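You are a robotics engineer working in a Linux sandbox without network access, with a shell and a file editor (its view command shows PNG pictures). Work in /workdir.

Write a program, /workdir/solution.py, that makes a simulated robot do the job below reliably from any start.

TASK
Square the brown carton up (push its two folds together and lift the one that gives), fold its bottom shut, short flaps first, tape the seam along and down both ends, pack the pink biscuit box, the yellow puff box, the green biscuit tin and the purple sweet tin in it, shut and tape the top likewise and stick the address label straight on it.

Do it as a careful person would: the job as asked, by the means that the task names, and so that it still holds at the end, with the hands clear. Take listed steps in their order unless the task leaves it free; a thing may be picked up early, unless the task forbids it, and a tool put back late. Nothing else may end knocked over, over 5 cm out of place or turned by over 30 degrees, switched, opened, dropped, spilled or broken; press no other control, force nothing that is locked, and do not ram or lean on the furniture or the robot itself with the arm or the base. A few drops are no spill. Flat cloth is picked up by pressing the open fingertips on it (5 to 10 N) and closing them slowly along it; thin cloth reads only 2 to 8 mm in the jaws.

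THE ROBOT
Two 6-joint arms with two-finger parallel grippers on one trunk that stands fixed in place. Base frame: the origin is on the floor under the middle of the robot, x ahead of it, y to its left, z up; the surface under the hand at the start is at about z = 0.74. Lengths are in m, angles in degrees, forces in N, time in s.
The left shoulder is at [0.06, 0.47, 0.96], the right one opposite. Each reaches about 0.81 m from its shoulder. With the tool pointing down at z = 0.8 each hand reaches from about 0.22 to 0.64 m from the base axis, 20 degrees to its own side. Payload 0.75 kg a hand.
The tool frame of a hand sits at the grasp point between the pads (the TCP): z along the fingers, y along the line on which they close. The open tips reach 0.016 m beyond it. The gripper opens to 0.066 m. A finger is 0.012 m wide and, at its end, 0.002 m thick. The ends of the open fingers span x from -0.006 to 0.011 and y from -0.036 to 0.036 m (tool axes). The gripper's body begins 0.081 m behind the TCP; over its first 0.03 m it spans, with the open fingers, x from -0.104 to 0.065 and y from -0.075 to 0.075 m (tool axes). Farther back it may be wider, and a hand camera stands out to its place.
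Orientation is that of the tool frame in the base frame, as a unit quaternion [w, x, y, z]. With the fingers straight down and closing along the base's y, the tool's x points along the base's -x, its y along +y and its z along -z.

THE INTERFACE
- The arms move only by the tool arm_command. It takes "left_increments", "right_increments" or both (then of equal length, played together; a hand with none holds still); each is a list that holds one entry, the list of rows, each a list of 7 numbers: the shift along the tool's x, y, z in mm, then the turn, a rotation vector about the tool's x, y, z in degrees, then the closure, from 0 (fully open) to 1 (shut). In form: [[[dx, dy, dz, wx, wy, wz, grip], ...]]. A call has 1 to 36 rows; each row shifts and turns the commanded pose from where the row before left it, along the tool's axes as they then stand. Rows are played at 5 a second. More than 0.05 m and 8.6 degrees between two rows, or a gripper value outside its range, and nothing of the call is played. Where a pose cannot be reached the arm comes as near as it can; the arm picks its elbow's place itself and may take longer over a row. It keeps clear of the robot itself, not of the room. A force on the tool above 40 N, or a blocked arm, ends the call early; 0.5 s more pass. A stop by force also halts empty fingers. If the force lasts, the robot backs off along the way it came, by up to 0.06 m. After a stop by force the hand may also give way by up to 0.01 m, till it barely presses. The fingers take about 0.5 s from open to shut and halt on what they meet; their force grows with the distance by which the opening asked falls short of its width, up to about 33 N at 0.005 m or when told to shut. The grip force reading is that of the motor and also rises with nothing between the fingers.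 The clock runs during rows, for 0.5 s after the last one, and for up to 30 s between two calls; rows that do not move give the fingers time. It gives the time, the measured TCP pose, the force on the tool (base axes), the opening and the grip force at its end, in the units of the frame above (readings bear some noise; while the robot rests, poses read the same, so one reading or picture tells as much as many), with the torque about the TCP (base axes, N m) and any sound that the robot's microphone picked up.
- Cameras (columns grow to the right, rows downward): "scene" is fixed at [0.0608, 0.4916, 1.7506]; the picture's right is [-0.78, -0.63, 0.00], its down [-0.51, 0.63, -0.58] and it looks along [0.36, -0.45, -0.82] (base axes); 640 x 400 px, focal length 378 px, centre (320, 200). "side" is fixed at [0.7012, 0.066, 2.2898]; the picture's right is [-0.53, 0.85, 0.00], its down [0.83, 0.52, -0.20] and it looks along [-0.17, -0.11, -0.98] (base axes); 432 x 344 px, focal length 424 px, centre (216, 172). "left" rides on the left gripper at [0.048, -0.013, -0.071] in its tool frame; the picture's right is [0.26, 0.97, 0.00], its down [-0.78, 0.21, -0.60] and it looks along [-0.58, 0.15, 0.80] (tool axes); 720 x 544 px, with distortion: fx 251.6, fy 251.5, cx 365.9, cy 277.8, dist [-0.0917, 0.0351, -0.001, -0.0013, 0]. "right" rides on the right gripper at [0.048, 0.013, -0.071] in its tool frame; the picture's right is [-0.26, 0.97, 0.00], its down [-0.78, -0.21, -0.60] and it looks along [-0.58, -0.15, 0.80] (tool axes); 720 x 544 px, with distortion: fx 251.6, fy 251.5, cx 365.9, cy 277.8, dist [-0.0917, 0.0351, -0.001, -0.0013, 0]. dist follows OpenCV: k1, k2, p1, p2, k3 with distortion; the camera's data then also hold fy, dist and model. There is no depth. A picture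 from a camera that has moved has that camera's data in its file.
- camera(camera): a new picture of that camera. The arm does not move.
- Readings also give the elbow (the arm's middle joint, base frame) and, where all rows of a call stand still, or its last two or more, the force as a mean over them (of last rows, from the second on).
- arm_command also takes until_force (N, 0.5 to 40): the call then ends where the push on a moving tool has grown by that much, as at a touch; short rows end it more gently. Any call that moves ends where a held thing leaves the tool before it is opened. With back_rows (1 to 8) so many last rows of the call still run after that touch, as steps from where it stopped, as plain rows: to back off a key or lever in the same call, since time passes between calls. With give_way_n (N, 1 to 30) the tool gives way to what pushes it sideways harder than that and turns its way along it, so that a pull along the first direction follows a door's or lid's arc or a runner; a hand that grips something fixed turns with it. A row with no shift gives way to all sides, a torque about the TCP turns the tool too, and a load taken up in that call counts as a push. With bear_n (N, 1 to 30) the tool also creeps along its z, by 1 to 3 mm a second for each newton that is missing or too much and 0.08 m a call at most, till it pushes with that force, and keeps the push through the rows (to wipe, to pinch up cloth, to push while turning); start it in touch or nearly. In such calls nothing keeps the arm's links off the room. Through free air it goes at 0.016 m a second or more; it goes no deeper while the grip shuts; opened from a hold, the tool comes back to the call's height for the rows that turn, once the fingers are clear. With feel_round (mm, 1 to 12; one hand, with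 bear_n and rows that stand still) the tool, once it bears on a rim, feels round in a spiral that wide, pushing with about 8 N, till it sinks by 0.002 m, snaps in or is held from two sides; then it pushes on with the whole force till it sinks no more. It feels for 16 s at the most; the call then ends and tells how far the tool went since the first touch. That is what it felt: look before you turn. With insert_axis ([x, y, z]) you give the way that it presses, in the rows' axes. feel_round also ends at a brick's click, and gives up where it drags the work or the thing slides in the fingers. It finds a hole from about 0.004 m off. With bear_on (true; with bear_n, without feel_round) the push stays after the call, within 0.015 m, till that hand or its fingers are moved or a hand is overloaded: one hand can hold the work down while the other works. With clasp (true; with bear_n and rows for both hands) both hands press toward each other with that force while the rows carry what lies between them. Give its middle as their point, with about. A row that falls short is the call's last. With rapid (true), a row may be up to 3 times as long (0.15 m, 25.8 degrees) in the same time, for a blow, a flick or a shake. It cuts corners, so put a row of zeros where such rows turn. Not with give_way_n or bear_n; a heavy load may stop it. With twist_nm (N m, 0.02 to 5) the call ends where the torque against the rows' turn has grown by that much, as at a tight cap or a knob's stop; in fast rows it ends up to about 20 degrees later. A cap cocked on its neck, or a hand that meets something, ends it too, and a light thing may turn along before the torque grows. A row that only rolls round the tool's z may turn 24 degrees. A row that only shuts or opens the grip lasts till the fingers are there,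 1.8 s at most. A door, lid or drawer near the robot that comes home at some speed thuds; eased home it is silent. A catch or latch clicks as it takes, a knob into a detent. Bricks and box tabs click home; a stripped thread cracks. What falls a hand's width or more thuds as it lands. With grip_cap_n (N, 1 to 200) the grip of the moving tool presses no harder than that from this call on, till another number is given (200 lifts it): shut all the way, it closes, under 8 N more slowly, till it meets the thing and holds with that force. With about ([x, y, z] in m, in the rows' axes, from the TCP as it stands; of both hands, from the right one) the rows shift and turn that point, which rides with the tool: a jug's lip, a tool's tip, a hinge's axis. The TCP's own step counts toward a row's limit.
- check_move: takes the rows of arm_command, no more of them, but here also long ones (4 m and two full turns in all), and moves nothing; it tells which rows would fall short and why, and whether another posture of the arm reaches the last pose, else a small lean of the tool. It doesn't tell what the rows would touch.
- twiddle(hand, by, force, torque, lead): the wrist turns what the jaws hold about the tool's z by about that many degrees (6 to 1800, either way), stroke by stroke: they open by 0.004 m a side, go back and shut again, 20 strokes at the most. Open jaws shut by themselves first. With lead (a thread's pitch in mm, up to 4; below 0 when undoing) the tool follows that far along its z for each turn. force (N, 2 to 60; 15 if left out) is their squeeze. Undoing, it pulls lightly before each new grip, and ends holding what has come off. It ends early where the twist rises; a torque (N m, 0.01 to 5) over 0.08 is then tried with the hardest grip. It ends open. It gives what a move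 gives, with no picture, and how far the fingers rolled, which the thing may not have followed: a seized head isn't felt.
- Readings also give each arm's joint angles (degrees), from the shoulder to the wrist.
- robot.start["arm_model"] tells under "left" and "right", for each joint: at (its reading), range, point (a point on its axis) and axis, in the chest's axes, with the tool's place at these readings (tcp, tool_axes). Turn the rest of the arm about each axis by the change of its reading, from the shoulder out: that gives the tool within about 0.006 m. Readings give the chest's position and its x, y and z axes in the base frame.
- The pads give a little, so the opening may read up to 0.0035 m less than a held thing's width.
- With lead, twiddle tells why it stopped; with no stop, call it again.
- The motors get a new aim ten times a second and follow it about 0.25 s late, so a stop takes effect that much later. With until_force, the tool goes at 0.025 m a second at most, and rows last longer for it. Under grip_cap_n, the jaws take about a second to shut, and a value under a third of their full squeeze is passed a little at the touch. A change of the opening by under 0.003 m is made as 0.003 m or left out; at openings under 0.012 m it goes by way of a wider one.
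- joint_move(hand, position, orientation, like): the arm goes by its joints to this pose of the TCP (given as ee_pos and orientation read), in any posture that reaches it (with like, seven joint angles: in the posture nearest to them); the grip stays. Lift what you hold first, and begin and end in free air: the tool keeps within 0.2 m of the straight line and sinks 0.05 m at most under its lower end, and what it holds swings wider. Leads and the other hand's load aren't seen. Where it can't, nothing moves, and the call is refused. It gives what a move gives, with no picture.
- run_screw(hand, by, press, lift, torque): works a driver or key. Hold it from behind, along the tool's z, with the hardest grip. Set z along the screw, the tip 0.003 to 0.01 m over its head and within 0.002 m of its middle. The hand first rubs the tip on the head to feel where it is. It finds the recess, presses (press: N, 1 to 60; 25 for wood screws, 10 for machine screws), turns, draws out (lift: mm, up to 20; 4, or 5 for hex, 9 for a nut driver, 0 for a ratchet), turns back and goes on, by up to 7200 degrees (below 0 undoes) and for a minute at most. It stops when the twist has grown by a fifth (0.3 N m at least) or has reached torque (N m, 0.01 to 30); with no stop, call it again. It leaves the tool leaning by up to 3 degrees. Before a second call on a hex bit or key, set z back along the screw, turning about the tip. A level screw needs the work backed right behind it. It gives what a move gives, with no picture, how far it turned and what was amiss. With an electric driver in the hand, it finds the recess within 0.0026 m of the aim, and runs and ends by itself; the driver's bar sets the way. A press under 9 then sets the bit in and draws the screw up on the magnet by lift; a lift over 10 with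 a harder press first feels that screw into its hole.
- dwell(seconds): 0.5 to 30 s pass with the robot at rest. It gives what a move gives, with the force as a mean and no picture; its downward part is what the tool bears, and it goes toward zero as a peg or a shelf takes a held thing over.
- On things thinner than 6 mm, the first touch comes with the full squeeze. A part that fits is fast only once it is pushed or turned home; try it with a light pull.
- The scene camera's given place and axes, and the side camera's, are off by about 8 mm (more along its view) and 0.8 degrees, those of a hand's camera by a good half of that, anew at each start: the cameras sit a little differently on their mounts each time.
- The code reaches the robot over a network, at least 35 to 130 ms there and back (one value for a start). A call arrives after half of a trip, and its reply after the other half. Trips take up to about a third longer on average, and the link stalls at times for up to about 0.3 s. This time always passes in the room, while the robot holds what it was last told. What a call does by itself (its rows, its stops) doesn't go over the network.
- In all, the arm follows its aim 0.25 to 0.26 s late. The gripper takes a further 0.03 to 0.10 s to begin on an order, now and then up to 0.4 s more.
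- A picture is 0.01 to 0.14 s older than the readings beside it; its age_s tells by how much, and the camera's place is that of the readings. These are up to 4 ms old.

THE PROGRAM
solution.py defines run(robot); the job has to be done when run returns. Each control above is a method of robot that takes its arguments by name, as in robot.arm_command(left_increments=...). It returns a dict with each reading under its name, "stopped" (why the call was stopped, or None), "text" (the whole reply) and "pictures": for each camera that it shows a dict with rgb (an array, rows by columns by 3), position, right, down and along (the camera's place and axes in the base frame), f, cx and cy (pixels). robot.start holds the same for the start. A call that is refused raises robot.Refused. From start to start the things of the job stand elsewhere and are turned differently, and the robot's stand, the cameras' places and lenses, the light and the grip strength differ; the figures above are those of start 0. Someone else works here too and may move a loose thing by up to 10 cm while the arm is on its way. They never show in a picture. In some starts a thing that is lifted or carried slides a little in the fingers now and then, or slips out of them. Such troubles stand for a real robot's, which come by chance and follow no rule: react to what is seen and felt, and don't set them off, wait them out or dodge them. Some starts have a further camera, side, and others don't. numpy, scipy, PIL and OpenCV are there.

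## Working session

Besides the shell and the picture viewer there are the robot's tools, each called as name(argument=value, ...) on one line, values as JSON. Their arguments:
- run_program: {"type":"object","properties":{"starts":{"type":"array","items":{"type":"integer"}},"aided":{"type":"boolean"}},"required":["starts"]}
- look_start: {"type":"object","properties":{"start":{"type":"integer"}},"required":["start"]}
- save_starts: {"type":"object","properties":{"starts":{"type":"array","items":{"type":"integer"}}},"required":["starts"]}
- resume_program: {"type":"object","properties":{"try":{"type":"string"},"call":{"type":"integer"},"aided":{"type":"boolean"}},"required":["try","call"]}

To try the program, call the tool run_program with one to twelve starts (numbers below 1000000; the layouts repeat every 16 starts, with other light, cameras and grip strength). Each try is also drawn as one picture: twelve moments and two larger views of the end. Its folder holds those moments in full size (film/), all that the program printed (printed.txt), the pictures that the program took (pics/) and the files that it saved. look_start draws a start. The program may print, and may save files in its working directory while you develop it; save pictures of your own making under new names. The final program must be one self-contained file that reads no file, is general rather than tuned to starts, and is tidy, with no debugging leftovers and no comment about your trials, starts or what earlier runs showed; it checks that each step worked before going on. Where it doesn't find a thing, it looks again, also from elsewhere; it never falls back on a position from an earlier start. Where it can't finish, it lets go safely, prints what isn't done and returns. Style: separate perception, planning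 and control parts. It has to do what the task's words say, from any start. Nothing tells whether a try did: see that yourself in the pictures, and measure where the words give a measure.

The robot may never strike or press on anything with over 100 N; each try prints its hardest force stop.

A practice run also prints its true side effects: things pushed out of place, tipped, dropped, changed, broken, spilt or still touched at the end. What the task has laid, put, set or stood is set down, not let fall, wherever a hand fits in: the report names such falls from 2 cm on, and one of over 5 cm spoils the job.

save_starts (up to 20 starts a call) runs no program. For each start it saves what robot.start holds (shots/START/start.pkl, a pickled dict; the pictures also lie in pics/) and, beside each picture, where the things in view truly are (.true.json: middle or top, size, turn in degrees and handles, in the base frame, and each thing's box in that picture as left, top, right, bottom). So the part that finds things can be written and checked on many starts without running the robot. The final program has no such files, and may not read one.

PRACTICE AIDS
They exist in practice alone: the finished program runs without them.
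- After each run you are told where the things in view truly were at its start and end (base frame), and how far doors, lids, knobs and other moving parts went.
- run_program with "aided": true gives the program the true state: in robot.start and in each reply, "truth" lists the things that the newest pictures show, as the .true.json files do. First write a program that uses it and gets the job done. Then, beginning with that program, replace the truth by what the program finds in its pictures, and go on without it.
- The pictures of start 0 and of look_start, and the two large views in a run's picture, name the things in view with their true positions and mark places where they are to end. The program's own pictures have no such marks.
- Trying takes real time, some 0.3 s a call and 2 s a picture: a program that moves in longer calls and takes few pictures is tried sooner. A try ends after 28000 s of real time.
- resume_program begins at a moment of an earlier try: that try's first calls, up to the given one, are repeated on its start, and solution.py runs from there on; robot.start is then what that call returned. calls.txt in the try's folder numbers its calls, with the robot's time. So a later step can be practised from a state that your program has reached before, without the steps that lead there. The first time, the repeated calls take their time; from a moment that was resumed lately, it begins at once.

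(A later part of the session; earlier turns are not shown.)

```bash
cd /workdir/dev; sed -n 520,560p d_job.py; cat z_run.py; cat b_zplan.py
```

```text
        """Press the label on at some places along it, and stay on the last."""
        for along in places:
            self.body.press(left=0)
            self.body.move(0.06, left=[raised(self.left.goal, 0.01), rim @ on_label(along, 0.012)])
            self.body.press(left=-7 * Z)
            self.body.move(0.03, left=rim @ on_label(along, 0.001))

    # ---- ending, and getting out of trouble

    def park(self):
        self.body.travel(BOTH_OPEN, left=PARK, right=PARK)

    def let_go(self):
        """Lift the hands off the work, lay the tape gun back if it is held, and park."""
        body = self.body
        body.press(left=0, right=0)
        for hand, arm in body.arms.items():
            arm.push_point = FINGERTIP
            holds_gun = arm.held is GUN_OUTLINE and arm.width > 0.015
            if not holds_gun:
                arm.held, arm.load = NOTHING, NO_LOAD
                body.hold(3, **{hand: closure(arm.width + 0.014)})
            for height in (0.03, 0.05, 0.06):
                with suppress(Trouble):
                    body.move(0.1, **{hand: within_reach(hand, raised(arm.goal, height))})
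        if len(self.right.held):
            self.put_gun_back()
        self.park()


def run(robot):
    job = Job(robot)
    steps = job.steps()
    for number, (what, step) in enumerate(steps):
        for _ in range(3):
            try:
                step()
                break
            except (Trouble, robot.Refused) as trouble:
                print(f"Trouble in trying to {what}: {trouble}")
                with suppress(Trouble, robot.Refused):
                    job.let_go()
        else:
            print("Not done:", "; ".join(what for what, _ in steps[number:]))
            return
    print("The carton is packed, taped and labelled.")


# ======================================================================
# Planning: free routes
# ======================================================================

PARK = np.array([20, 0, 100, 0, 80, 20.0])
WRIST_UP, WRIST_FLIPPED = np.array([(0, 0, 90, 0, 999, 0), (0, 0, 90, 0, -999, 0)])
LOW_THINGS = FEEDER_TOP
CLEARANCE = 0.025
HAND_OUTLINE = np.array([(x, side * y, z) for side in (1, -1) for x, y, z in (
    (0.003, 0.012, 0.017), (0.003, 0.036, 0.017), (0.003, 0.05, -0.035),                                # fingers
    (0.033, 0.075, -0.081), (-0.033, 0.075, -0.081), (0.033, 0.075, -0.103), (-0.033, 0.075, -0.103),   # rail
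    (0.065, 0.02, -0.07), (-0.06, 0.02, -0.085), (-0.115, 0.02, -0.089), (-0.115, 0.02, -0.15),         # camera, stalk
    (0.035, 0.035, -0.2), (-0.035, 0.035, -0.2))])                                                      # wrist


class Obstacle:
    """The box, or the upright drum, round some points that are given in a frame."""

    def __init__(self, frame, points, is_drum=False):
        self.into, self.is_drum = inv(frame), is_drum
        low, high = np.min(points, axis=0), np.max(points, axis=0)
        self.centre, self.half = (low + high) / 2, (high - low) / 2

    def distance(self, points):
        local = np.abs(at(self.into, points) - self.centre)
        if self.is_drum:
            local[..., 0], local[..., 1] = np.hypot(local[..., 0], local[..., 1]), 0
        beyond = local - self.half
        return np.min(np.linalg.norm(np.maximum(beyond, 0), axis=-1) + np.minimum(beyond.max(axis=-1), 0), axis=-1)


def posture_for(hand, poses, present, offsets):
    """Joint angles for the first pose from which the others can be passed with room to spare."""
    def merit(start):
        q, room = start, room_in_joints(start, offsets)
        for A, B in zip(poses, poses[1:]):
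            for t in np.linspace(0.125, 1, 8):
                if room > 0:
                    q, before = inverse(hand, blend(A, B, t), q), q
                    room = min(room, room_in_joints(q, offsets), 75 - np.abs(q - before).max() if q is not None else -90)
        return min(room, 10) - np.abs(start - present).sum() / 200, room

    options = [inverse(hand, poses[0], wrist) for wrist in (WRIST_UP, WRIST_FLIPPED)]
    if options[0] is not None:
        best = max(options, key=merit)
        if merit(best)[1] > 0:
            return best
    raise Trouble(f"the {hand} hand cannot work from {np.round(poses[0][:3, 3], 3)}")


def outline_along(hand, outline, route, count=8):
    joints = np.vstack([route[:1]] + [np.linspace(a, b, count + 1)[1:] for a, b in zip(route, route[1:])])
    return np.array([at(forward(hand, q), outline) for q in joints])


def find_route(hand, outline, start, end, obstacles):
    """Joint waypoints to an end that keep clear of the low things, the trunk and the obstacles."""
    def intrusion(route):
        points = outline_along(hand, outline, route, 24 // (len(route) - 1))
        wrist = points[:, np.flatnonzero(HAND_OUTLINE[:, 2] == -HAND_LENGTH)].mean(axis=1)
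        gaps = np.array([points[..., 2].min(axis=1) - LOW_THINGS, np.maximum(wrist[:, 0] - 0.17, wrist[:, 2] - 0.93),
                         points[..., 0].min(axis=1) - 0.08] + [obstacle.distance(points) for obstacle in obstacles])
        way = np.r_[0, np.cumsum(np.linalg.norm(np.diff(points[:, 0], axis=0), axis=1))]
        wanted = np.minimum(CLEARANCE, np.minimum(gaps[:, :1] + 0.1 * way, gaps[:, -1:] + 0.1 * (way[-1] - way)) - 0.004)
        return np.sum(np.maximum(wanted - gaps, 0))

    def cost(vias):
        route = np.vstack([start, vias, end])
        inside = intrusion(route) + sum(max(0, 5 - room_in_joints(q)) for q in vias)
        return inside + 1e-4 * np.abs(np.diff(route, axis=0)).max(axis=1).sum(), inside

    if intrusion(np.array([start, end])) == 0:
        return [end]
    chance = np.random.default_rng(0)
    vias = np.linspace(start, end, 4)[1:3]
    least = cost(vias)
    for attempt in range(900):
        spread = np.array([10, 14, 14, 20, 20, 25]) * chance.choice([0.3, 1, 2])
        trial = vias + chance.normal(size=(chance.choice([1, 2]), 6)) * spread * (chance.random((2, 6)) < 0.5)
        if cost(trial) < least:
            vias, least = trial, cost(trial)
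        if least[1] == 0 and attempt > 120:
            break
    if least[1] > 0.02:
        raise Trouble(f"the {hand} hand finds no free way")
    return [*vias, end]


def pass_freely(routes):
    """Whether the hands stay apart however they move along their routes."""
    left, right = (outline_along(hand, HAND_OUTLINE, np.array(routes[hand])).reshape(-1, 3) for hand in SIDE)
    return np.linalg.norm(left[:, None] - right, axis=2).min() > 0.06


# ======================================================================
# Planning: hand poses for the work
# ======================================================================

END_WALL = HALF_LENGTH + CARD
ROLLER_RADIUS = 0.011
ROLLER = pose((0.140, -0.051, 0.001), np.c_[(-cosd(55), -sind(55), 0), (0, 0, 1), (cosd(145), sind(145), 0)])
GUN_GRASP = pose((-0.040, -0.018, 0.001), tool(0, 0, 180))
GUN_NOSE = np.array((0.14, -0.051, -0.029))
GUN_LOAD = (0.42, at(inv(GUN_GRASP), (0.02, 0, 0)))
GUN_OUTLINE = np.vstack([block(inv(GUN_GRASP), (0.03, 0.03, 0.056), ROLLER[:3, 3]),
                         *(solid[::3] for solid in gun_shape(inv(GUN_GRASP)))])


def touch(point, R, contact=(0, 0, 0.017)):
    """The tool pose that has a point of the hand at a point."""
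    return pose(np.asarray(point, float) - R @ contact, R)


def aim_tool(z, x):
    y = unit(np.cross(z, x))
    return np.c_[np.cross(y, unit(z)), y, unit(z)]


def raised(T, height):
    return shifted(T, height * Z)


def within_reach(hand, T, reach=0.578):
    """The pose leant about the fingertips toward the shoulder as far as the arm needs."""
    tip = at(T, (0, 0, TIP))
    axis = unit(np.cross(-T[:3, 2], shoulder(hand) - tip))
    for lean in np.arange(0, 60, 0.5):
        leant = about(tip, rot_vec(axis * lean)) @ T
        if np.linalg.norm(at(leant, (0, 0, -HAND_LENGTH)) - shoulder(hand)) < reach:
            break
    return leant


def viewpoint(hand, target, azimuth, tilt, distance):
    """A pose from which the hand's camera sees a target past the fingers, leant further where the reach asks it."""
    R, eye = tool(azimuth, tilt), camera_mount(hand)[:3, 3]
    T = pose(np.asarray(target) - R @ (eye + distance * unit((-0.17, 0, 1))), R)
    axis = unit(np.cross(-T[:3, 2], shoulder(hand) - target))
    for lean in range(0, 60, 2):
        leant = about(target, rot_vec(axis * lean)) @ T
        if np.linalg.norm(at(leant, (0, 0, -HAND_LENGTH)) - shoulder(hand)) < 0.57:
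            break
    return leant


# In the frame Carton.base, while the carton lies on a long wall:

def on_flat_carton(hand):
    return touch((-0.03, 0.14 * SIDE[hand] - HALF_WIDTH, 0.009), tool(0, 0), FINGERTIP)


def at_low_fold(tilt=25, up=0.0):
    """The left fingertips on the table, as a stop for the fold that stays down."""
    return touch((0, END_WALL, 0.011 * sind(tilt) + up), tool(-90, tilt), (-0.003, 0, 0.017))


def rising_fold(angle):
    """Where the right fold is once the short walls have risen by an angle."""
    return np.array([0, -HALF_LENGTH - 2 * HALF_WIDTH * cosd(angle), CARD + 2 * HALF_WIDTH * sind(angle)])


def against_rising_fold(angle):
    """The right fingers side by side against the upper layer of that fold; pushed on the lower one, it locks."""
    return touch(rising_fold(angle) + (0, -CARD * sind(angle), CARD), tool(90, -angle / 6), (-0.0055, 0, 0.006))


def round_rising_fold(angle, up=0.004, opening=0.04, tilt=25):
    """The right hand with one finger beside that fold and one over it."""
    fold = rising_fold(angle)
    between = np.array([0, cosd(tilt), sind(tilt)])
    face = np.array([0, -sind(angle), -cosd(angle)]) if angle > 90 - tilt else -between
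    height = fold[2] + CARD + up - opening / 2 * between[2]
    middle = np.linalg.solve(np.array([X, Z, face]), (0, height, CARD + (fold + opening / 2 * between) @ face))
    return touch(middle, tool(90, tilt, 90), FINGERTIP)


# In the frame Carton.rim:

def pinching_short_flap(hand, shear):
    s = SIDE[hand]
    R = rot_y(-90).T @ tool(0, 58)
    return pose((0, s * HALF_LENGTH, 0), rot_z(-shear)) @ pose((0.005, s * 0.002, 0.0315), R)


def on_flap(angle, radius, off=CARD):
    """How far inward and how far up from its hinge a point on a flap's outer face lies."""
    return radius * sind(angle) - off * cosd(angle), radius * cosd(angle) + off * sind(angle)


def over_short_wall(hand, inward, up):
    """Fingers open along the seam, the inner one at a place counted from the short flap's hinge."""
    s, R = SIDE[hand], tool(0, 15)
    inner = (0.0025, -s * (FULL_OPENING / 2 + 0.001), 0.017)
    return touch((0.022, s * (HALF_LENGTH - inward), up - SHORT_DROP), R, inner)


def on_long_flap(hand, angle, radius=0.052, off=CARD):
    """Shut fingertips on the outer face of a long flap; the left hand has the far one."""
    s = SIDE[hand]
    inward, up = on_flap(angle, radius, off)
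    return touch((s * (HALF_WIDTH - inward), 0.002 * s, up), rot_y(12 * s) @ tool(-90 * s, 32, 90 - 90 * s))


def inside_long_flap(hand, angle, radius=0.055):
    """Shut fingertips on the inner face of a long flap that leans outward by an angle; the right hand has the far one."""
    s = SIDE[hand]
    inward, up = on_flap(-angle, radius, -0.003)
    return touch((-s * (HALF_WIDTH - inward), 0.002 * s, up), rot_y(-10 * (hand == "right")) @ tool(-90 * s, 35, 0))


def astride_seam(up):
    return touch((0, 0.045, up), tool(-90, 42), (0.008, 0, 0.017))


def beside_seam(up):
    return touch((0.058, 0.055, up), aim_tool((-0.55, -0.35, -0.76), -X))


def with_roller(along, up, pitch):
    """The hand's pose for a place of the gun's roller over the seam."""
    return pose((0, along, up), rot_z(90) @ rot_y(pitch)) @ inv(ROLLER) @ GUN_GRASP


def on_end_wall(hand, height, rise, roll, swing=0.0, off=0.0):
    """Shut fingertips on an end wall, the hand rising from them at an angle and rolled about the wall's normal."""
    s = SIDE[hand]
    R = rot_z(swing) @ rot_x(s * rise) @ rot_y(roll) @ tool(-90 * s, 90)
    return touch((0, s * (END_WALL + off + 0.002), height), R, FINGERTIP)


def laying_label(along, up, across=-0.031):
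    return touch((across, along, up), tool(90, 62, 90), FINGERTIP)


def on_label(along, up, across=-0.031):
    return touch((across, along, up), tool(-90, 35), (0.008, 0, 0.017))


# In the frames of the other things:

def pinching_label(along, up, tilt=55):
    return touch((along, 0, up), tool(0, tilt, 90), FINGERTIP)


def gripping_goods(name):
    return touch((0, 0, -0.016), tool(0, 12 * (name != TINS[1])), FINGERTIP)


def place_in_carton(name):
    """Where a thing's top is to end, in the frame Carton.rim: boxes side by side, and a tin on each."""
    side = 1 if name in (BOXES[0], TINS[0]) else -1
    floor = 0.005 - 2 * HALF_HEIGHT
    if name in BOXES:
        return pose((side * 0.032, 0, floor + BOX_SIZE[2] + 0.006), rot_y(-11 * side) @ rot_z(-90))
    return pose((side * 0.032, 0, floor + BOX_SIZE[2] + TIN_SIZE[2] + 0.005), rot_x(-5))


def gun_raising(lying):
    """Hand poses that stand the gun up while its nose stays on the table."""
    nose = at(lying, GUN_NOSE)
    upright = pose(nose, rot_z(heading(lying[:3, 0]) / 2 + 145)) @ inv(ROLLER)
    poses = []
    for t in np.linspace(0.1, 1, 13):
        R = blend(lying, upright, t)[:3, :3]
        poses.append(touch(nose + Z * 0.013 * np.sqrt(max(0, 1 - R[2, 2] ** 2)), R, GUN_NOSE) @ GUN_GRASP)
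    return poses


def gun_grasp(gun, offsets):
    """The grasp of the lying gun's handle, leant as little as the wrist allows, and a pose above it."""
    for lean in range(6, 14):
        grasp = gun @ pose(GUN_GRASP[:3, 3], rot_x(lean) @ GUN_GRASP[:3, :3])
        if room_in_joints(inverse("right", grasp, WRIST_FLIPPED), offsets) > 3:
            break
    return grasp, gun @ pose(GUN_GRASP[:3, 3], rot_x(lean + 6) @ GUN_GRASP[:3, :3]) @ pose(-0.13 * Z)


def roomiest(places, hand_poses, things):
    """The first place at which hands keep well clear of the things on the table, or else the clearest."""
    here = np.eye(4)
    handle, roll = gun_shape(here)
    obstacles = [Obstacle(things[GUN], handle), Obstacle(things[GUN], roll, True),
                 Obstacle(things[LABEL], [(-0.057, -0.06, -0.075), (0.086, 0.06, 0)]),
                 *(Obstacle(things[name], box_shape(here)[0]) for name in BOXES),
                 *(Obstacle(things[name], tin_shape(here)[0], True) for name in TINS)]
    points = np.vstack([at(T, HAND_OUTLINE) for T in hand_poses])
    return max(places, key=lambda place: min(0.018, *(o.distance(at(place, points)) for o in obstacles)))
```

```bash
cd /workdir/dev; cat a_geom.py c_control.py
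```

```text
from contextlib import suppress
from functools import partial

import numpy as np
import cv2
from scipy.ndimage import map_coordinates
from scipy.optimize import least_squares
from scipy.spatial.transform import Rotation

# ======================================================================
# Geometry and kinematics
# ======================================================================

X, Y, Z = np.eye(3)
SIDE = {"left": 1, "right": -1}
TABLE = 0.74
JOINT_RANGE = np.array([[-175, 175], [-104, 70], [2, 178], [-175, 175], [-105, 126], [-175, 175]], float)
UPPER_ARM, UPPER_ARM_BEND = np.hypot(0.3, 0.06), np.arctan2(0.06, 0.3)
FOREARM, HAND_LENGTH = 0.3, 0.2
TIP = 0.016


class Trouble(Exception):
    """A step of the job cannot be done or did not work."""


def unit(v):
    v = np.asarray(v, float)
    return v / np.linalg.norm(v)


def sind(deg):
    return np.sin(np.radians(deg))


def cosd(deg):
    return np.cos(np.radians(deg))


def wrap(deg, period=360.0):
    return (deg + period / 2) % period - period / 2


def heading(v):
    return np.degrees(np.arctan2(v[1], v[0]))


def rot_x(deg):
    c, s = cosd(deg), sind(deg)
    return np.array([[1, 0, 0], [0, c, -s], [0, s, c]])


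def rot_y(deg):
    c, s = cosd(deg), sind(deg)
    return np.array([[c, 0, s], [0, 1, 0], [-s, 0, c]])


def rot_z(deg):
    c, s = cosd(deg), sind(deg)
    return np.array([[c, -s, 0], [s, c, 0], [0, 0, 1]])


def rot_vec(degrees):
    return cv2.Rodrigues(np.radians(np.asarray(degrees, float)))[0]


def turn_of(R):
    """Rotation vector of a matrix, in degrees."""
    return np.degrees(Rotation.from_matrix(R).as_rotvec())


def pose(p=(0, 0, 0), R=None):
    T = np.eye(4)
    T[:3, 3] = p
    if R is not None:
        T[:3, :3] = R
    return T


def flat_pose(x, y, yaw, z=TABLE):
    return pose((x, y, z), rot_z(yaw))


def small_pose(v):
    """Pose from a shift in mm and a rotation vector in degrees."""
    return pose(np.asarray(v[:3]) / 1000, rot_vec(v[3:6]))


def inv(T):
    return pose(-T[:3, :3].T @ T[:3, 3], T[:3, :3].T)


def at(T, points):
    return np.asarray(points, float) @ T[:3, :3].T + T[:3, 3]


def shifted(T, d):
    return pose(T[:3, 3] + np.asarray(d, float), T[:3, :3])


def about(point, R):
    """The motion that turns by R about a point."""
    point = np.asarray(point, float)
    return pose(point - R @ point, R)


def blend(A, B, t):
    R = A[:3, :3] @ rot_vec(turn_of(A[:3, :3].T @ B[:3, :3]) * t)
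    return pose(A[:3, 3] * (1 - t) + B[:3, 3] * t, R)


def square_up(R):
    u, _, v = np.linalg.svd(R)
    return u @ v


def tool(azimuth, tilt, roll=0.0):
    """Fingers leaning by tilt from straight down toward azimuth; at roll 0 the camera is on the low side."""
    return rot_z(azimuth) @ rot_y(180 - tilt) @ rot_z(roll)


def tip_pose(point, R):
    """The tool pose that has the middle of the fingertips at a point."""
    return pose(np.asarray(point, float) - TIP * R[:, 2], R)


def shoulder(hand):
    return np.array([0.06, 0.47 * SIDE[hand], 0.96])


def arm_frames(hand, q):
    """Shoulder, elbow, wrist and TCP, and the frame after each joint."""
    s = SIDE[hand]
    R1 = rot_z(-s * q[0])
    R2 = R1 @ rot_y(q[1])
    R3 = R2 @ rot_y(q[2])
    R4 = R3 @ rot_z(-s * q[3])
    R5 = R4 @ rot_y(q[4])
    R6 = R5 @ rot_z(-s * q[5])
    elbow = shoulder(hand) + R2 @ (0.06, 0, 0.3)
    wrist = elbow + FOREARM * R3[:, 2]
    return (shoulder(hand), elbow, wrist, wrist + HAND_LENGTH * R6[:, 2]), (R1, R2, R3, R4, R5, R6)


def forward(hand, q):
    points, frames = arm_frames(hand, q)
    return pose(points[3], frames[5])


def inverse(hand, T, near=None):
    """Joint angles for a tool pose (the wrist posture closest to near), or None if it is too far."""
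    s, R = SIDE[hand], T[:3, :3]
    w = T[:3, 3] - HAND_LENGTH * R[:, 2] - shoulder(hand)
    c = (w @ w - UPPER_ARM ** 2 - FOREARM ** 2) / (2 * UPPER_ARM * FOREARM)
    if abs(c) > 1:
        return None
    bend = np.arccos(c)
    lean = np.arctan2(np.hypot(w[0], w[1]), w[2]) - np.arctan2(FOREARM * np.sin(bend), UPPER_ARM + FOREARM * c)
    swing, lift, elbow = heading(w), np.degrees(lean - UPPER_ARM_BEND), np.degrees(bend + UPPER_ARM_BEND)
    M = (rot_z(swing) @ rot_y(lift + elbow)).T @ R
    pitch = np.degrees(np.arccos(np.clip(M[2, 2], -1, 1)))
    found = [np.array([-s * swing, lift, elbow, -s * heading(k * M[:2, 2]), k * pitch,
                       -s * heading((-k * M[2, 0], k * M[2, 1]))]) for k in (1, -1)]
    return found[0] if near is None else min(found, key=lambda q: np.abs(q - near).sum())


def room_in_joints(q, offsets=0.0):
    """Degrees to the nearest joint limit; a nearly straight elbow counts as one."""
    if q is None:
        return -90.0
    q = q - offsets
    return float(min(np.min(q - JOINT_RANGE[:, 0]), np.min(JOINT_RANGE[:, 1] - q), q[2] - 18))


def jacobian(hand, q):
    (p0, p1, p2, p3), R = arm_frames(hand, q)
    s = SIDE[hand]
    axes = np.array([-s * R[0][:, 2], R[1][:, 1], R[2][:, 1], -s * R[3][:, 2], R[4][:, 1], -s * R[5][:, 2]])
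    return np.vstack([np.cross(axes, p3 - np.array([p0, p0, p1, p2, p2, p2])).T, axes.T])


def gravity_torques(hand, q, load):
    """Joint torques from the arm's weight and a load (mass, place in the tool frame)."""
    (p0, p1, p2, p3), R = arm_frames(hand, q)
    J = jacobian(hand, q)
    masses = [(0.8, (p0 + p1) / 2 + 0.05 * R[1][:, 2], 2), (0.7, (p1 + p2) / 2, 3),
              (0.75, p2 + R[5] @ (-0.01, 0, 0.09), 6), (load[0], p3 + R[5] @ load[1], 6)]
    torques = np.zeros(6)
    for mass, centre, joints in masses:
        weight = -9.81 * mass * Z
        torques[:joints] += (J.T @ np.r_[weight, np.cross(centre - p3, weight)])[:joints]
    return torques


# ======================================================================
# Control
# ======================================================================

ROW_TIME, ROW_SHIFT, ROW_TURN, CALL_ROWS = 0.2, 0.042, 7.0, 36
FULL_OPENING = 0.066
JOINT_GIVE = np.array([0.9, 0.14, 0.15, 0.55, 0.55, 1.0])     # degrees per N m
JOINT_PLAY = np.array([0.06, 0.27, 0.27, 0.1, 0.17, 0.12])    # degrees, from friction
PLAY_PER_TORQUE = np.array([0, 0.06, 0, 0, 0, 0])
NO_LOAD = (0.0, np.zeros(3))
NOTHING = np.zeros((0, 3))
OPEN, SHUT = 0.0, 1.0
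FINGERTIP = np.array((0.0025, 0, 0.017))


def closure(opening):
    return float(np.clip(1 - opening / FULL_OPENING, 0, 1))


def camera_mount(hand):
    s = SIDE[hand]
    axes = [[0.256 * s, -0.776, -0.5763], [0.9666, 0.2063 * s, 0.152 * s], [0.001 * s, -0.596, 0.803]]
    return pose((0.048, -0.0133 * s, -0.0707), square_up(np.array(axes)))


class Arm:
    """One arm: its calibration, its last readings and the command that it holds."""

    def __init__(self, hand):
        self.hand = hand
        self.offsets = np.zeros(6)
        self.mount = camera_mount(hand)
        self.cast = np.zeros(2)
        self.blind = np.False_
        self.read = None
        self.aim = None
        self.command = None
        self.synced = False
        self.lean = np.zeros(6)
        self.grip = OPEN
        self.load = NO_LOAD
        self.held = NOTHING
        self.push = np.zeros(3)
        self.push_point = FINGERTIP
        self.width = FULL_OPENING

    def take_readings(self, reply):
        joints = np.array(reply[self.hand + "_joint angles"], float)[[0, 1, 3, 4, 5, 6]]
        J = jacobian(self.hand, joints)[:3]
        miss = np.array(reply[self.hand + "_ee_pos"]) - forward(self.hand, joints)[:3, 3]
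        self.read = joints + np.degrees(J.T @ np.linalg.solve(J @ J.T + 0.01 * np.eye(3), miss))
        self.width = reply[self.hand + "_width"]

    @property
    def joints(self):
        return self.read + self.offsets

    @property
    def pose(self):
        return forward(self.hand, self.joints)

    @property
    def goal(self):
        return forward(self.hand, self.aim)

    @property
    def outline(self):
        return np.vstack([HAND_OUTLINE, self.held])

    def command_for(self, q, lean):
        """The pose to command so that the soft joints come to rest at q."""
        torques = gravity_torques(self.hand, q, self.load)
        play = JOINT_PLAY + PLAY_PER_TORQUE * np.abs(torques)
        lever = forward(self.hand, q)[:3, :3] @ self.push_point
        torques = torques - jacobian(self.hand, q).T @ np.r_[self.push, np.cross(lever, self.push)]
        return forward(self.hand, q - self.offsets - JOINT_GIVE * torques + play * lean)

    def joints_along(self, poses):
        q, path = self.aim, []
        for T in poses:
            q = inverse(self.hand, T, q)
            if room_in_joints(q, self.offsets) < 0:
                raise Trouble(f"the {self.hand} hand cannot reach {np.round(T[:3, 3], 3)}")
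            path.append(q)
        return path


def row_between(A, B, grip):
    D = inv(A) @ B
    return [*(D[:3, 3] * 1000).tolist(), *turn_of(D[:3, :3]).tolist(), float(grip)]


def rows_needed(A, B, speed):
    """How many rows the step takes at a speed in m/s; turns are slowed in proportion."""
    step = min(ROW_SHIFT, speed * ROW_TIME)
    turn = min(ROW_TURN, 1.5 + 250 * step)
    return max(np.linalg.norm(B[:3, 3] - A[:3, 3]) / step, np.linalg.norm(turn_of(A[:3, :3].T @ B[:3, :3])) / turn)


def joint_rows(hand, route):
    rows = []
    for start, end in zip(route, route[1:]):
        poses = [forward(hand, q) for q in np.linspace(start, end, 9)]
        count = int(8 * max(rows_needed(A, B, 1.0) for A, B in zip(poses, poses[1:]))) + 1
        rows += list(np.linspace(start, end, count + 1)[1:])
    return rows


class Body:
    """Both arms and the link to the robot."""

    def __init__(self, robot):
        self.robot = robot
        self.arms = {hand: Arm(hand) for hand in SIDE}
        self.obstacles = {}
        self.heard = ""
        self.note(robot.start)

    def note(self, reply):
        self.heard += "".join(line for line in reply.get("text", "").splitlines() if line.startswith("heard"))
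        for arm in self.arms.values():
            arm.take_readings(reply)
        return reply

    def other(self, hand):
        return self.arms["left" if hand == "right" else "right"]

    def views(self, *hands):
        self.play({hand: [self.arms[hand].aim] for hand in hands})
        return [View(self.robot.camera(camera=hand)["pictures"][hand], self.arms[hand],
                     [at(self.other(hand).pose, HAND_OUTLINE)]) for hand in hands]

    def place(self, hand, T):
        """Go to a pose by a joint move, after which the commanded pose is known exactly."""
        arm = self.arms[hand]
        q = inverse(hand, T, arm.joints)
        lean = np.clip((q - arm.joints) / 0.3, -1, 1)
        command = arm.command_for(q, lean)
        x, y, z, w = Rotation.from_matrix(command[:3, :3]).as_quat()
        like = np.insert(q - arm.offsets, 2, 0.0)
        self.note(self.robot.joint_move(hand=hand, position=command[:3, 3].tolist(),
                                        orientation=[w, x, y, z], like=like.tolist()))
        arm.aim, arm.lean, arm.command, arm.synced = q, lean, command, True

    def resync(self, *hands):
        """In free air, renew the commanded pose of hands that were stopped."""
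        for hand in hands:
            if not self.arms[hand].synced:
                self.place(hand, self.arms[hand].goal)

    def play(self, paths, grips=None, **options):
        """Play joint paths, one entry a row."""
        count = max(len(path) for path in paths.values())
        steps = {}
        for hand, path in paths.items():
            arm = self.arms[hand]
            grip = (grips or {}).get(hand, arm.grip)
            grip = [grip] * count if np.isscalar(grip) else list(grip) + [grip[-1]] * count
            q, lean, steps[hand] = arm.aim, arm.lean, []
            for i in range(count):
                ahead = path[min(i, len(path) - 1)]
                lean, q = np.clip(lean + (ahead - q) / 0.15, -1, 1), ahead
                steps[hand].append((q, lean, arm.command_for(q, lean), grip[i]))
        while any(steps.values()):
            steps = self.split_long_rows(steps)
            count = len(next(iter(steps.values())))
            size = int(np.ceil(count / np.ceil(count / CALL_ROWS)))
            stopped, done = self.send({hand: s[:size] for hand, s in steps.items()}, options)
            if stopped and not self.only_card_gave_way(stopped):
                raise Trouble(stopped)
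            steps = {hand: s[done:] for hand, s in steps.items()}

    def only_card_gave_way(self, stopped):
        """A flap that folds away between the fingers is reported like a lost load."""
        return "left the tool" in stopped and not any(len(arm.held) for arm in self.arms.values())

    def split_long_rows(self, steps):
        before = {hand: (arm.aim, arm.lean, arm.command, arm.grip) for hand, arm in self.arms.items()}
        result = {hand: [] for hand in steps}
        for row in zip(*steps.values()):
            pairs = {hand: (before[hand], step) for hand, step in zip(steps, row)}
            parts = int(max(rows_needed(a[2], b[2], 1.0) for a, b in pairs.values()) / 1.17) + 1
            for hand, (a, b) in pairs.items():
                for t in np.arange(1, parts + 1) / parts:
                    result[hand].append((a[0] + (b[0] - a[0]) * t, b[1], blend(a[2], b[2], t), b[3]))
                before[hand] = b
        return result

    def send(self, steps, options):
        rows = {}
        for hand, part in steps.items():
            commands = [self.arms[hand].command] + [step[2] for step in part]
            rows[hand + "_increments"] = [[row_between(A, step[2], step[3]) for A, step in zip(commands, part)]]
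        reply = self.note(self.robot.arm_command(**rows, **options))
        stopped = reply["stopped"] or ("out of reach" if "out of reach" in reply["text"] else None)
        done = len(part)
        digits = stopped.split("row ")[1].split()[0].strip(":,;") if "row " in (stopped or "") else ""
        if digits.isdigit():
            done = int(np.clip(int(digits), 1, done))
        for hand, part in steps.items():
            arm = self.arms[hand]
            if stopped:
                self.follow_stop(arm, part, done - 1, stopped)
            else:
                arm.aim, arm.lean, arm.command, arm.grip = part[-1]
        return stopped, done

    def follow_stop(self, arm, part, row, why):
        """Work out where a stop has left the commanded pose."""
        measured = forward(arm.hand, arm.read)
        arm.grip, arm.lean = part[row][3], part[row][1]
        if "row's line" in why:
            line = [arm.command] + [step[2] for step in part]
            along = [blend(line[row], line[row + 1], t) for t in np.linspace(-2, 1, 61)]
            arm.command = min(along, key=lambda T: np.linalg.norm(T[:3, 3] - measured[:3, 3]))
        else:
            arm.command = arm.command_for(arm.joints, 0) if "left the tool" in why else measured
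        arm.aim, arm.synced = arm.joints, False

    def move(self, speed, grips=None, **waypoints):
        """Straight tool moves through waypoints; with both hands the waypoints are passed together."""
        waypoints = {hand: [w] if isinstance(w, np.ndarray) else list(w) for hand, w in waypoints.items()}
        last = {hand: self.arms[hand].goal for hand in waypoints}
        legs = [{hand: w[min(i, len(w) - 1)] for hand, w in waypoints.items()}
                for i in range(max(len(w) for w in waypoints.values()))]
        ends = [last] + legs
        lengths = [max(1e-6, *(rows_needed(a[h], b[h], speed) for h in a)) for a, b in zip(ends, legs)]
        lengths = [np.ceil(n) if n > 1.5 else n for n in lengths]
        marks = np.r_[0, np.cumsum(lengths)]
        poses = {hand: [] for hand in waypoints}
        for s in np.linspace(0, marks[-1], max(1, int(np.ceil(marks[-1] - 1e-3))) + 1)[1:]:
            i = min(len(legs) - 1, int(np.searchsorted(marks, s) - 1))
            for hand in poses:
                poses[hand].append(blend(ends[i][hand], legs[i][hand], (s - marks[i]) / lengths[i]))
        paths = {hand: self.arms[hand].joints_along(p) for hand, p in poses.items()}
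        self.play(paths, grips)

    def swing(self, grips=None, **routes):
        """Free moves through joint waypoints."""
        paths = {hand: joint_rows(hand, [self.arms[hand].aim, *route]) for hand, route in routes.items()}
        self.play(paths, grips)

    def travel(self, grips=None, **targets):
        """Go round all obstacles to joint angles, or to the first of some poses that are to be passed next."""
        self.resync(*targets)
        now = {hand: arm.aim for hand, arm in self.arms.items()}
        routes = {}
        for hand, target in targets.items():
            arm, other = self.arms[hand], self.other(hand)
            end = posture_for(hand, target, arm.aim, arm.offsets) if isinstance(target, list) else target
            obstacles = [*self.obstacles.values(), Obstacle(forward(other.hand, now[other.hand]), other.outline)]
            routes[hand] = find_route(hand, arm.outline, arm.aim, end, obstacles)
            now[hand] = end
        if len(routes) == 2 and pass_freely({hand: [self.arms[hand].aim, *route] for hand, route in routes.items()}):
            return self.swing(grips, **routes)
        for hand, route in routes.items():
            self.swing(grips, **{hand: route})

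    def approach(self, speed, grips=None, **ways):
        """Travel to the first pose of each way and move through the second; the rest only choose the posture."""
        self.travel(grips, **ways)
        self.move(speed, **{hand: way[1] for hand, way in ways.items()})

    def press(self, **forces):
        """Set the force with which hands bear on what they touch in the next moves."""
        for hand, force in forces.items():
            self.arms[hand].push = np.zeros(3) + force

    def hold(self, rows=1, cap=None, **grips):
        """Stand still and work the fingers."""
        self.play({hand: [self.arms[hand].aim] * rows for hand in grips}, grips, **({"grip_cap_n": cap} if cap else {}))

    def feel_down(self, *hands):
        """Lower hands step by step till they meet a surface. Returns how far each has sunk."""
        start = {hand: self.arms[hand].goal[2, 3] for hand in hands}
        moving = list(hands)
        for _ in range(9):
            before = {hand: self.arms[hand].pose[2, 3] for hand in moving}
            self.move(0.02, **{hand: shifted(self.arms[hand].goal, -0.0025 * Z) for hand in moving})
            moving = [hand for hand in moving if before[hand] - self.arms[hand].pose[2, 3] > 0.0011]
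            if not moving:
                return {hand: start[hand] - self.arms[hand].pose[2, 3] for hand in hands}
        raise Trouble("the fingertips meet nothing")
```

```bash
cd /workdir/dev; cat harness.py x1.py dv.py
```

```text
# ---- development harness (not part of the final program)
import pickle, os, sys, time, traceback, json, functools
np.set_printoptions(precision=3, suppress=True, linewidth=220)
LOG = open('log.txt', 'w')
def log(*a): print(*a, file=LOG, flush=True)
class Tap:
    def __init__(s, robot): s.r = robot; s.start = robot.start; s.Refused = robot.Refused; s.n = 0; s.truth = {}; s.clock = robot.start.get('clock', 0); s.see(robot.start); s.last = robot.start
    def see(s, r):
        s.clock = r.get('clock', s.clock)
        for t in r.get('truth') or []: s.truth[t['name']] = dict(t, at=s.clock)
    def __getattr__(s, name):
        def f(**k):
            r = getattr(s.r, name)(**k); s.n += 1; s.see(r)
            if name != 'camera': s.last = r
            extra = [l for l in r['text'].split('\n') if l and not l.startswith(('left_', 'right_', 'chest', 'clock', 'right joints', 'left joints', 'stops so far', 'taken'))]
            if extra: log('      !', s.n, r.get('clock'), ' | '.join(extra)[:260])
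            return r
        return f
TAP = None; JOB = None; VIEWS = []; REC = []
def true_carton():
    T = TAP.truth
    if 'brown carton' not in T: return ''
    c = T['brown carton']; s = ''
    if 'brown carton back wall' in T:
        s = f"mid {((np.array(c['centre']) + T['brown carton back wall']['centre']) / 2).round(3)} "
    s += f"yaw {wrap(c.get('yaw', 0) + 90):.1f} tilt {c.get('tilt')} "
    for n, t in sorted(T.items()):
        if 'now' in t: s += ''.join(w[0] for w in n.split()[2:]) + ('=' if t['at'] >= TAP.clock - 1.0 else '~') + f"{t['now']:.0f} "
    return s
def true_thing(name):
    t = TAP.truth.get('blue tape gun' if name == GUN else name)
    return f"true {t['centre']} yaw {t['yaw']} tilt {t.get('tilt')}" if t else ''
def _spy_vision():
    g = globals(); fc, ft, vi, fw, tc = find_carton, find_thing, View.__init__, fits_well, tape_cover; last = [None]
    def init(s, picture, arm, *a):
        vi(s, picture, arm, *a); s.n = TAP.n
        VIEWS.append(dict(n=s.n, hand=arm.hand, read=s.read, in_the_way=s.in_the_way, truth=dict(TAP.truth), width=arm.width))
    def fits(a, c, least=40): last[0] = (a, c, least); return fw(a, c, least)
    def carton(views, guesses, spread, *a, **k):
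        t0 = time.time(); c = fc(views, guesses, spread, *a, **k); ns = [v.n for v in views]
        VIEWS[-1]['carton'] = (ns, [(x.stance, x.numbers) for x in guesses], spread, c and (c.stance, c.numbers))
        log('    carton', ns, c and (c.stance, c.numbers[:2].round(3).tolist(), c.numbers[2:].round().astype(int).tolist()), last[0], f'{time.time()-t0:.1f}s |', true_carton()); return c
    def thing(view, name, *a, **k):
        T = ft(view, name, *a, **k); log('    thing', view.n, name, None if T is None else (T[:3, 3], round(heading(T[:3, 0]))), true_thing(name)); return T
    def cover(view, *a):
        r = tc(view, *a); log('    tape', view.n, ''.join('?' if np.isnan(x) else '#' if x else '.' for x in r)); return r
    View.__init__ = init; g.update(find_carton=carton, find_thing=thing, fits_well=fits, tape_cover=cover)
def _spy_job():
    quiet = ('bend', 'reach_folds', 'dab', 'steps', 'expect', 'push_both', 'look', 'see_carton', 'see_thing')
    for name, f in list(vars(Job).items()):
        if callable(f) and not name.startswith('_') and name not in quiet:
            def wrap_(f, name):
                @functools.wraps(f)
                def g(s, *a, **k):
                    log(f'  > {name} {a[0] if a and isinstance(a[0], str) else ""} call {TAP.n} t={TAP.clock:.0f}'); save(f'{TAP.n:03d}')
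                    try: return f(s, *a, **k)
                    except (Trouble, TAP.Refused) as e:
                        if not hasattr(e, 'told'):
                            e.told = 1; log('  TROUBLE', TAP.n, e, [(x.name, x.lineno) for x in traceback.extract_tb(e.__traceback__) if x.name != 'g'][:4]); status()
                        raise
                return g
            setattr(Job, name, wrap_(f, name))
    send = Body.send
    def spy(b, steps, options):
        r = send(b, steps, options); fr = [x for x in traceback.extract_stack() if hasattr(Job, x.name) and x.name != '__init__']
        where = (fr[-1].name, fr[-1].lineno) if fr else None
        REC.append((TAP.n, TAP.clock, where, r, {h: dict(pose=a.pose, goal=a.goal, push=a.push.copy(), width=a.width, F=TAP.last.get(h + '_wrist_force'), q=a.joints) for h, a in b.arms.items() if h in steps}))
        if FILM and where and where[0] in FILM and FILM_FROM <= TAP.n: snap(where[0], FILM_CAMS)
        if TAP.n >= LAST_CALL: raise SystemExit
        return r
    Body.send = spy
FILM = (); FILM_CAMS = ('scene',); FILM_FROM = 0; LAST_CALL = 9999
def status(tag=''):
    for h, a in JOB.body.arms.items():
        if a.aim is not None: log('   ', TAP.n, tag, h[0], 'p', a.pose[:3, 3], 'err', ((a.pose - a.goal)[:3, 3] * 1000).round(1), 'F', TAP.last.get(h + '_wrist_force'), 'w', a.width)
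def snap(tag, cams=('scene',)):
    for c in cams: TAP.camera(camera=c)
    log('    snap', TAP.n, tag, true_carton(), TAP.truth.get('brown carton right wall', {}).get('centre'))
def save(tag):
    b = JOB.body; r = b.robot; b.robot = None
    for a in b.arms.values(): a.blind = np.packbits(a.blind) if np.ndim(a.blind) == 2 else a.blind
    def plain(o):
        if isinstance(o, (Body, Arm, Carton, Obstacle, Job)): return ('@', type(o).__name__, plain(vars(o)))
        if isinstance(o, dict): return {k: plain(v) for k, v in o.items()}
        return o
    pickle.dump((TAP.n, STEP[0], plain(JOB), TAP.truth), open(f'state_{tag}.pkl', 'wb')); b.robot = r
    for a in b.arms.values(): a.blind = np.unpackbits(a.blind).reshape(544, 720) > 0 if np.ndim(a.blind) == 1 else a.blind
def revive(o):
    if isinstance(o, tuple) and o and isinstance(o[0], str) and o[0] == '@':
        c = globals()[o[1]]; x = Arm('left') if c is Arm else c.__new__(c); x.__dict__.update(revive(o[2]))
        if c is Arm and np.ndim(x.blind) == 1: x.blind = np.unpackbits(x.blind).reshape(544, 720) > 0
        return x
    return {k: revive(v) for k, v in o.items()} if isinstance(o, dict) else o
STEP = [0]; RESUME = None; STOP = None; FIRST = None; TRIES = 3; EXPERIMENT = None
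final_run = run
def run(robot):
    global TAP, JOB
    TAP = Tap(robot); _spy_vision(); _spy_job(); JOB = Job(TAP); first = 0
    if RESUME:
        TAP.n, first, state, truth = pickle.load(open(RESUME, 'rb')); TAP.truth = {**truth, **TAP.truth}; old = revive(state)
        JOB.body.__dict__.update({k: v for k, v in vars(old.body).items() if k != 'robot'})
        JOB.__dict__.update({k: v for k, v in vars(old).items() if k not in ('body', 'left', 'right')}); JOB.left, JOB.right = JOB.body.arms.values()
        if len(JOB.right.held): JOB.right.held = GUN_OUTLINE
    try:
        if EXPERIMENT: EXPERIMENT(JOB)
        else:
            steps = JOB.steps(); every = Job.steps; count = {}
            def numbered(i, what, step):
                def f():
                    STEP[0] = i; count[i] = count.get(i, 0) + 1; log(f'== {i} {what}')
                    if count[i] > TRIES: raise SystemExit
                    return step()
                return what, f
            JOB.steps = lambda: [numbered(i, *s) for i, s in enumerate(steps)][first if FIRST is None else FIRST:STOP]
            real = Job; js = JOB.steps; del JOB.__dict__['steps']; real.steps = lambda s: js(); new = Job.__new__; Job.__init__ = lambda s, r: None; Job.__new__ = lambda c, *a: JOB
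            final_run(TAP)
    except SystemExit: log('gave up')
    except Exception: log(traceback.format_exc()); print('EXC')
    log('end', TAP.n, TAP.clock, true_carton())
    pickle.dump((REC, VIEWS), open('rec.pkl', 'wb')); save('end')
RESUME="/workdir/runs/078_start2/state_110.pkl"
def side(s,tilt,up=0): return touch((0,0,0.012*sind(max(tilt,0))+up),tool(-90*s,tilt),(-0.0035,0,0.017))
def thin(s,tilt,op,up=0):
    R=tool(-90*s,tilt,90); k=np.sign(R[:,1]@(0,-s,0)); return touch((0,0,(op+0.002)*sind(tilt)+up),R,(0.0025,k*(op/2+0.002),0.017))
def EXPERIMENT(j):
    b=j.body; c=j.see_carton(spread=(0,0,0,0,0)); off=np.array([c.x,c.y])-(0.45,-0.03)
    V=[('L20 Rthin30',side(1,20),thin(-1,30,0.0134),0,.035,.0134),('L20 R25+2.5',side(1,20),side(-1,25),0.0025,.035,.035),('L20 R0',side(1,20),side(-1,0),0,.035,.035),
       ('L23 Rthin25',side(1,23),thin(-1,25,0.016),0,.035,.016),('L17 Rthin30',side(1,17),thin(-1,30,0.0134),0,.035,.0134),('L20 Rthin30 low',side(1,20),thin(-1,30,0.011),0,.035,.011),
       ('L20 R25+1.5',side(1,20),side(-1,25),0.0015,.035,.035),('L26 Rthin30',side(1,26),thin(-1,30,0.0134),0,.035,.0134)]
    for name,Lp,Rp,up,wl,wr in V:
        t=TAP.truth['brown carton right wall']; a=TAP.truth['brown carton right wall']['axis']; yaw=heading(-np.array(a)); base=flat_pose(*(np.array(t['centre'][:2])+off),yaw)@pose((0,0.185,0))
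        Lp=shifted(Lp,(0,0.11,0)); Rp=shifted(Rp,(0,-0.26,0))
        b.approach(0.12,{'left':closure(wl),'right':closure(wr)},left=[base@shifted(Lp,(0,0.012,u)) for u in (0.09,0.006)],right=[base@shifted(Rp,(0,-0.012,u)) for u in (0.09,0.006)])
        b.feel_down(*SIDE); L0,R0=j.left.pose,j.right.pose; z0=R0[2,3]
        L0=pose((*(base@Lp)[:2,3],L0[2,3]),(base@Lp)[:3,:3]); R0=pose((*(base@Rp)[:2,3],z0+up),(base@Rp)[:3,:3])
        if up: b.move(0.02,right=shifted(R0,(0,-0.012,0))); R0=raised(R0,z0+up-j.right.pose[2,3]-0.001)
        j.push_both(base,(0,-4,-2),(0,4,-1*(up==0))); b.move(0.02,left=L0,right=R0); h=j.right.pose[2,3]-z0
        j.push_both(base,(0,-5,-2),(0,5,0)); b.move(0.03,left=L0,right=raised(R0,0.022)); out=[]
        gap=((j.left.pose-j.left.goal)-(j.right.pose-j.right.goal))[1,3]; out.append(round(gap*1000))
        for f in (7,10,13,16)*int(gap>-0.016):
            j.push_both(base,(0,-f,-2),(0,f,-0.08*f)); b.hold(4,left=j.left.grip,right=j.right.grip); TAP.camera(camera='right')
            t=TAP.truth['brown carton right wall']; out.append((f,t['now'],t['centre'][2],TAP.last['right_wrist_force'][1]))
            if t['now']>4: break
        log(name,'h',round(h*1000,1),'z0',round(z0,4),out,(j.right.pose[:3,3]-t['centre']).round(3))
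        j.push_both(base,(0,-2,-1),(0,2,0)); b.move(0.04,left=L0,right=R0); b.press(left=0,right=0)
        b.move(0.08,**both(lambda h:[shifted(b.arms[h].goal,(0,0.012*SIDE[h],u)) for u in (0.002,0.09)])); TAP.camera(camera='right')
import pickle,glob,sys
exec(open('/workdir/dev/a_geom.py').read())
for f in sorted(glob.glob('/workdir/dev/b_*.py')): exec(open(f).read())
exec(open('/workdir/dev/c_control.py').read())
for f in sorted(glob.glob('/workdir/dev/d_*.py')): exec(open(f).read())
np.set_printoptions(precision=3,suppress=True,linewidth=200)
def proj(p,T,X):
    c=(np.asarray(X)-T[:3,3])@T[:3,:3]; x=c[...,0]/c[...,2]; y=c[...,1]/c[...,2]
    if 'dist' in p:
        k1,k2,p1,p2,k3=p['dist']; r=x*x+y*y; f=1+k1*r+k2*r*r
        x,y=x*f+2*p1*x*y+p2*(r+2*x*x), y*f+p1*(r+2*y*y)+2*p2*x*y
    u=np.stack([p['f']*x+p['cx'],p.get('fy',p['f'])*y+p['cy']],-1); u[c[...,2]<0.005]=-1e4; return u
def ortho_view(p,T,o,ex,ey,ra,rb,res,grid=0.01,gamma=0.55):
    a=np.arange(ra[0],ra[1],res); b=np.arange(rb[1],rb[0],-res)
    P=np.asarray(o)+a[None,:,None]*np.asarray(ex)+b[:,None,None]*np.asarray(ey); u=proj(p,T,P).astype(np.float32)
    im=cv2.remap(p['rgb'],u[...,0],u[...,1],cv2.INTER_CUBIC); im=(255*(im/255.)**gamma).astype(np.uint8); ov=im.copy()
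    for g in np.arange(np.ceil(ra[0]/grid)*grid,ra[1],grid):
        x=int(round((g-ra[0])/res)); cv2.line(ov,(x,0),(x,len(b)),(255,0,0),1); cv2.putText(im,f'{g*1000:.0f}',(x+1,10),0,0.33,(255,255,0),1)
    for g in np.arange(np.ceil(rb[0]/grid)*grid,rb[1],grid):
        y=int(round((rb[1]-g)/res)); cv2.line(ov,(0,y),(len(a),y),(255,0,0),1); cv2.putText(im,f'{g*1000:.0f}',(1,y-1),0,0.33,(255,255,0),1)
    return cv2.addWeighted(im,0.7,ov,0.3,0)
def show(ims,cols=3,out='/workdir/v/a.png'):
    h=max(i.shape[0] for i in ims);w=max(i.shape[1] for i in ims);cols=min(cols,len(ims)); W=np.zeros((h*-(-len(ims)//cols),w*cols,3),np.uint8)
    for k,i in enumerate(ims): W[k//cols*h:k//cols*h+i.shape[0],k%cols*w:k%cols*w+i.shape[1]]=i
    cv2.imwrite(out,W[:,:,::-1])
def load(pat):
    f=sorted(glob.glob('/workdir/runs/'+pat))[-1]; p,arms,truth=pickle.load(open(f,'rb')); c=f[:-4].split('_')[-1]
    tcp={h:forward(h,a[0]+a[1]) for h,a in arms.items()}
    T=tcp[c]@arms[c][2] if c in arms else pose(p['position'],square_up(np.c_[p['right'],p['down'],p['along']]))
    return p,T,tcp,truth
def mkview(d,arm):
    arm.read=d['read']; v=View(d['picture'],arm); v.d=d; return v
def overlay(v,solids,ev=None,camera=None,scale=0.6):
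    p=v.d['picture']; K=np.array([[p['f'],0,p['cx']],[0,p['fy'],p['cy']],[0,0,1]]); im=cv2.undistort(p['rgb'],K,np.array(p['dist']))
    im=(255*(im/255.)**0.75).astype(np.uint8)
    if solids:
        px,hs=hulls_of(v,solids,camera); m=paint([px[h] for h in hs],im.shape[:2]); cs,_=cv2.findContours(m,cv2.RETR_LIST,cv2.CHAIN_APPROX_NONE); cv2.drawContours(im,cs,-1,(255,0,0),1)
        if ev is not None:
            for t in Outline(v,ev,solids,camera,4).target: cv2.circle(im,tuple(np.int32(t+0.5).tolist()),2,(0,0,255),-1)
    return cv2.resize(im[::-1,::-1],None,fx=scale,fy=scale,interpolation=cv2.INTER_AREA)
def flat_true(t):
    t=t['brown carton']; yaw=t['yaw']+90; c=np.array(t['centre'])-rot_z(yaw)@(0,0.075,0); return Carton('lying',c[0],c[1],yaw,88)
def data(s):
    D=pickle.load(open(f'/workdir/runs/076_start{s}/data.pkl','rb')); arms={h:Arm(h) for h in SIDE}; C=pickle.load(open('/workdir/dev/cals.pkl','rb'))[s]
    for h in arms: arms[h].__dict__.update(C[h])
    return D,arms
import json
def revive(o):
    if isinstance(o, tuple) and o and isinstance(o[0], str) and o[0] == '@':
        c = globals()[o[1]]; x = Arm('left') if c is Arm else c.__new__(c); x.__dict__.update(revive(o[2]))
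        if c is Arm and np.ndim(x.blind) == 1: x.blind = np.unpackbits(x.blind).reshape(544, 720) > 0
        return x
    return {k: revive(v) for k, v in o.items()} if isinstance(o, dict) else o
class Run:
    def __init__(s,pat='[0-9]*'):
        s.d=sorted(glob.glob('/workdir/runs/'+pat+'*/'))[-1]; s.rec,vs=pickle.load(open(s.d+'rec.pkl','rb')); s.vs={v['n']:v for v in vs}
        s.job=revive(pickle.load(open(s.d+'state_end.pkl','rb'))[2]); s.arms=s.job.body.arms
        pics=sorted((f for f in glob.glob(s.d+'pics/*.png') if '/000_' not in f),key=lambda f:int(f.split('/')[-1].split('_')[0]))
        ns=[int(l.split()[0]) for l in open(s.d+'calls.txt') if l.split()[-1]=='camera']; s.pic=dict(zip(ns[::-1],pics[::-1]))
    def view(s,n):
        d=dict(s.vs[n]); f=s.pic[n][:-4]; p=json.load(open(f+'.json')); p['rgb']=cv2.imread(f+'.png')[:,:,::-1].copy(); d['picture']=p
        a=s.arms[d['hand']]; a.read=d['read']; v=View(p,a,d['in_the_way']); v.d=d; return v
    def moves(s,a,b):
        for n,t,w,r,H in s.rec:
            if a<=n<=b: print(n,f'{t:.0f}',w,r[0] or '',*[f"| {h[0]} {x['pose'][:3,3]} e{((x['pose']-x['goal'])[:3,3]*1000).round().astype(int)} P{x['push'].round().astype(int)} w{x['width']}" for h,x in H.items()])
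def evim(ev,scale=0.6): return cv2.resize(np.uint8(np.repeat(ev[::-1,::-1,None],3,2)*127+128),None,fx=scale,fy=scale,interpolation=cv2.INTER_AREA)
```

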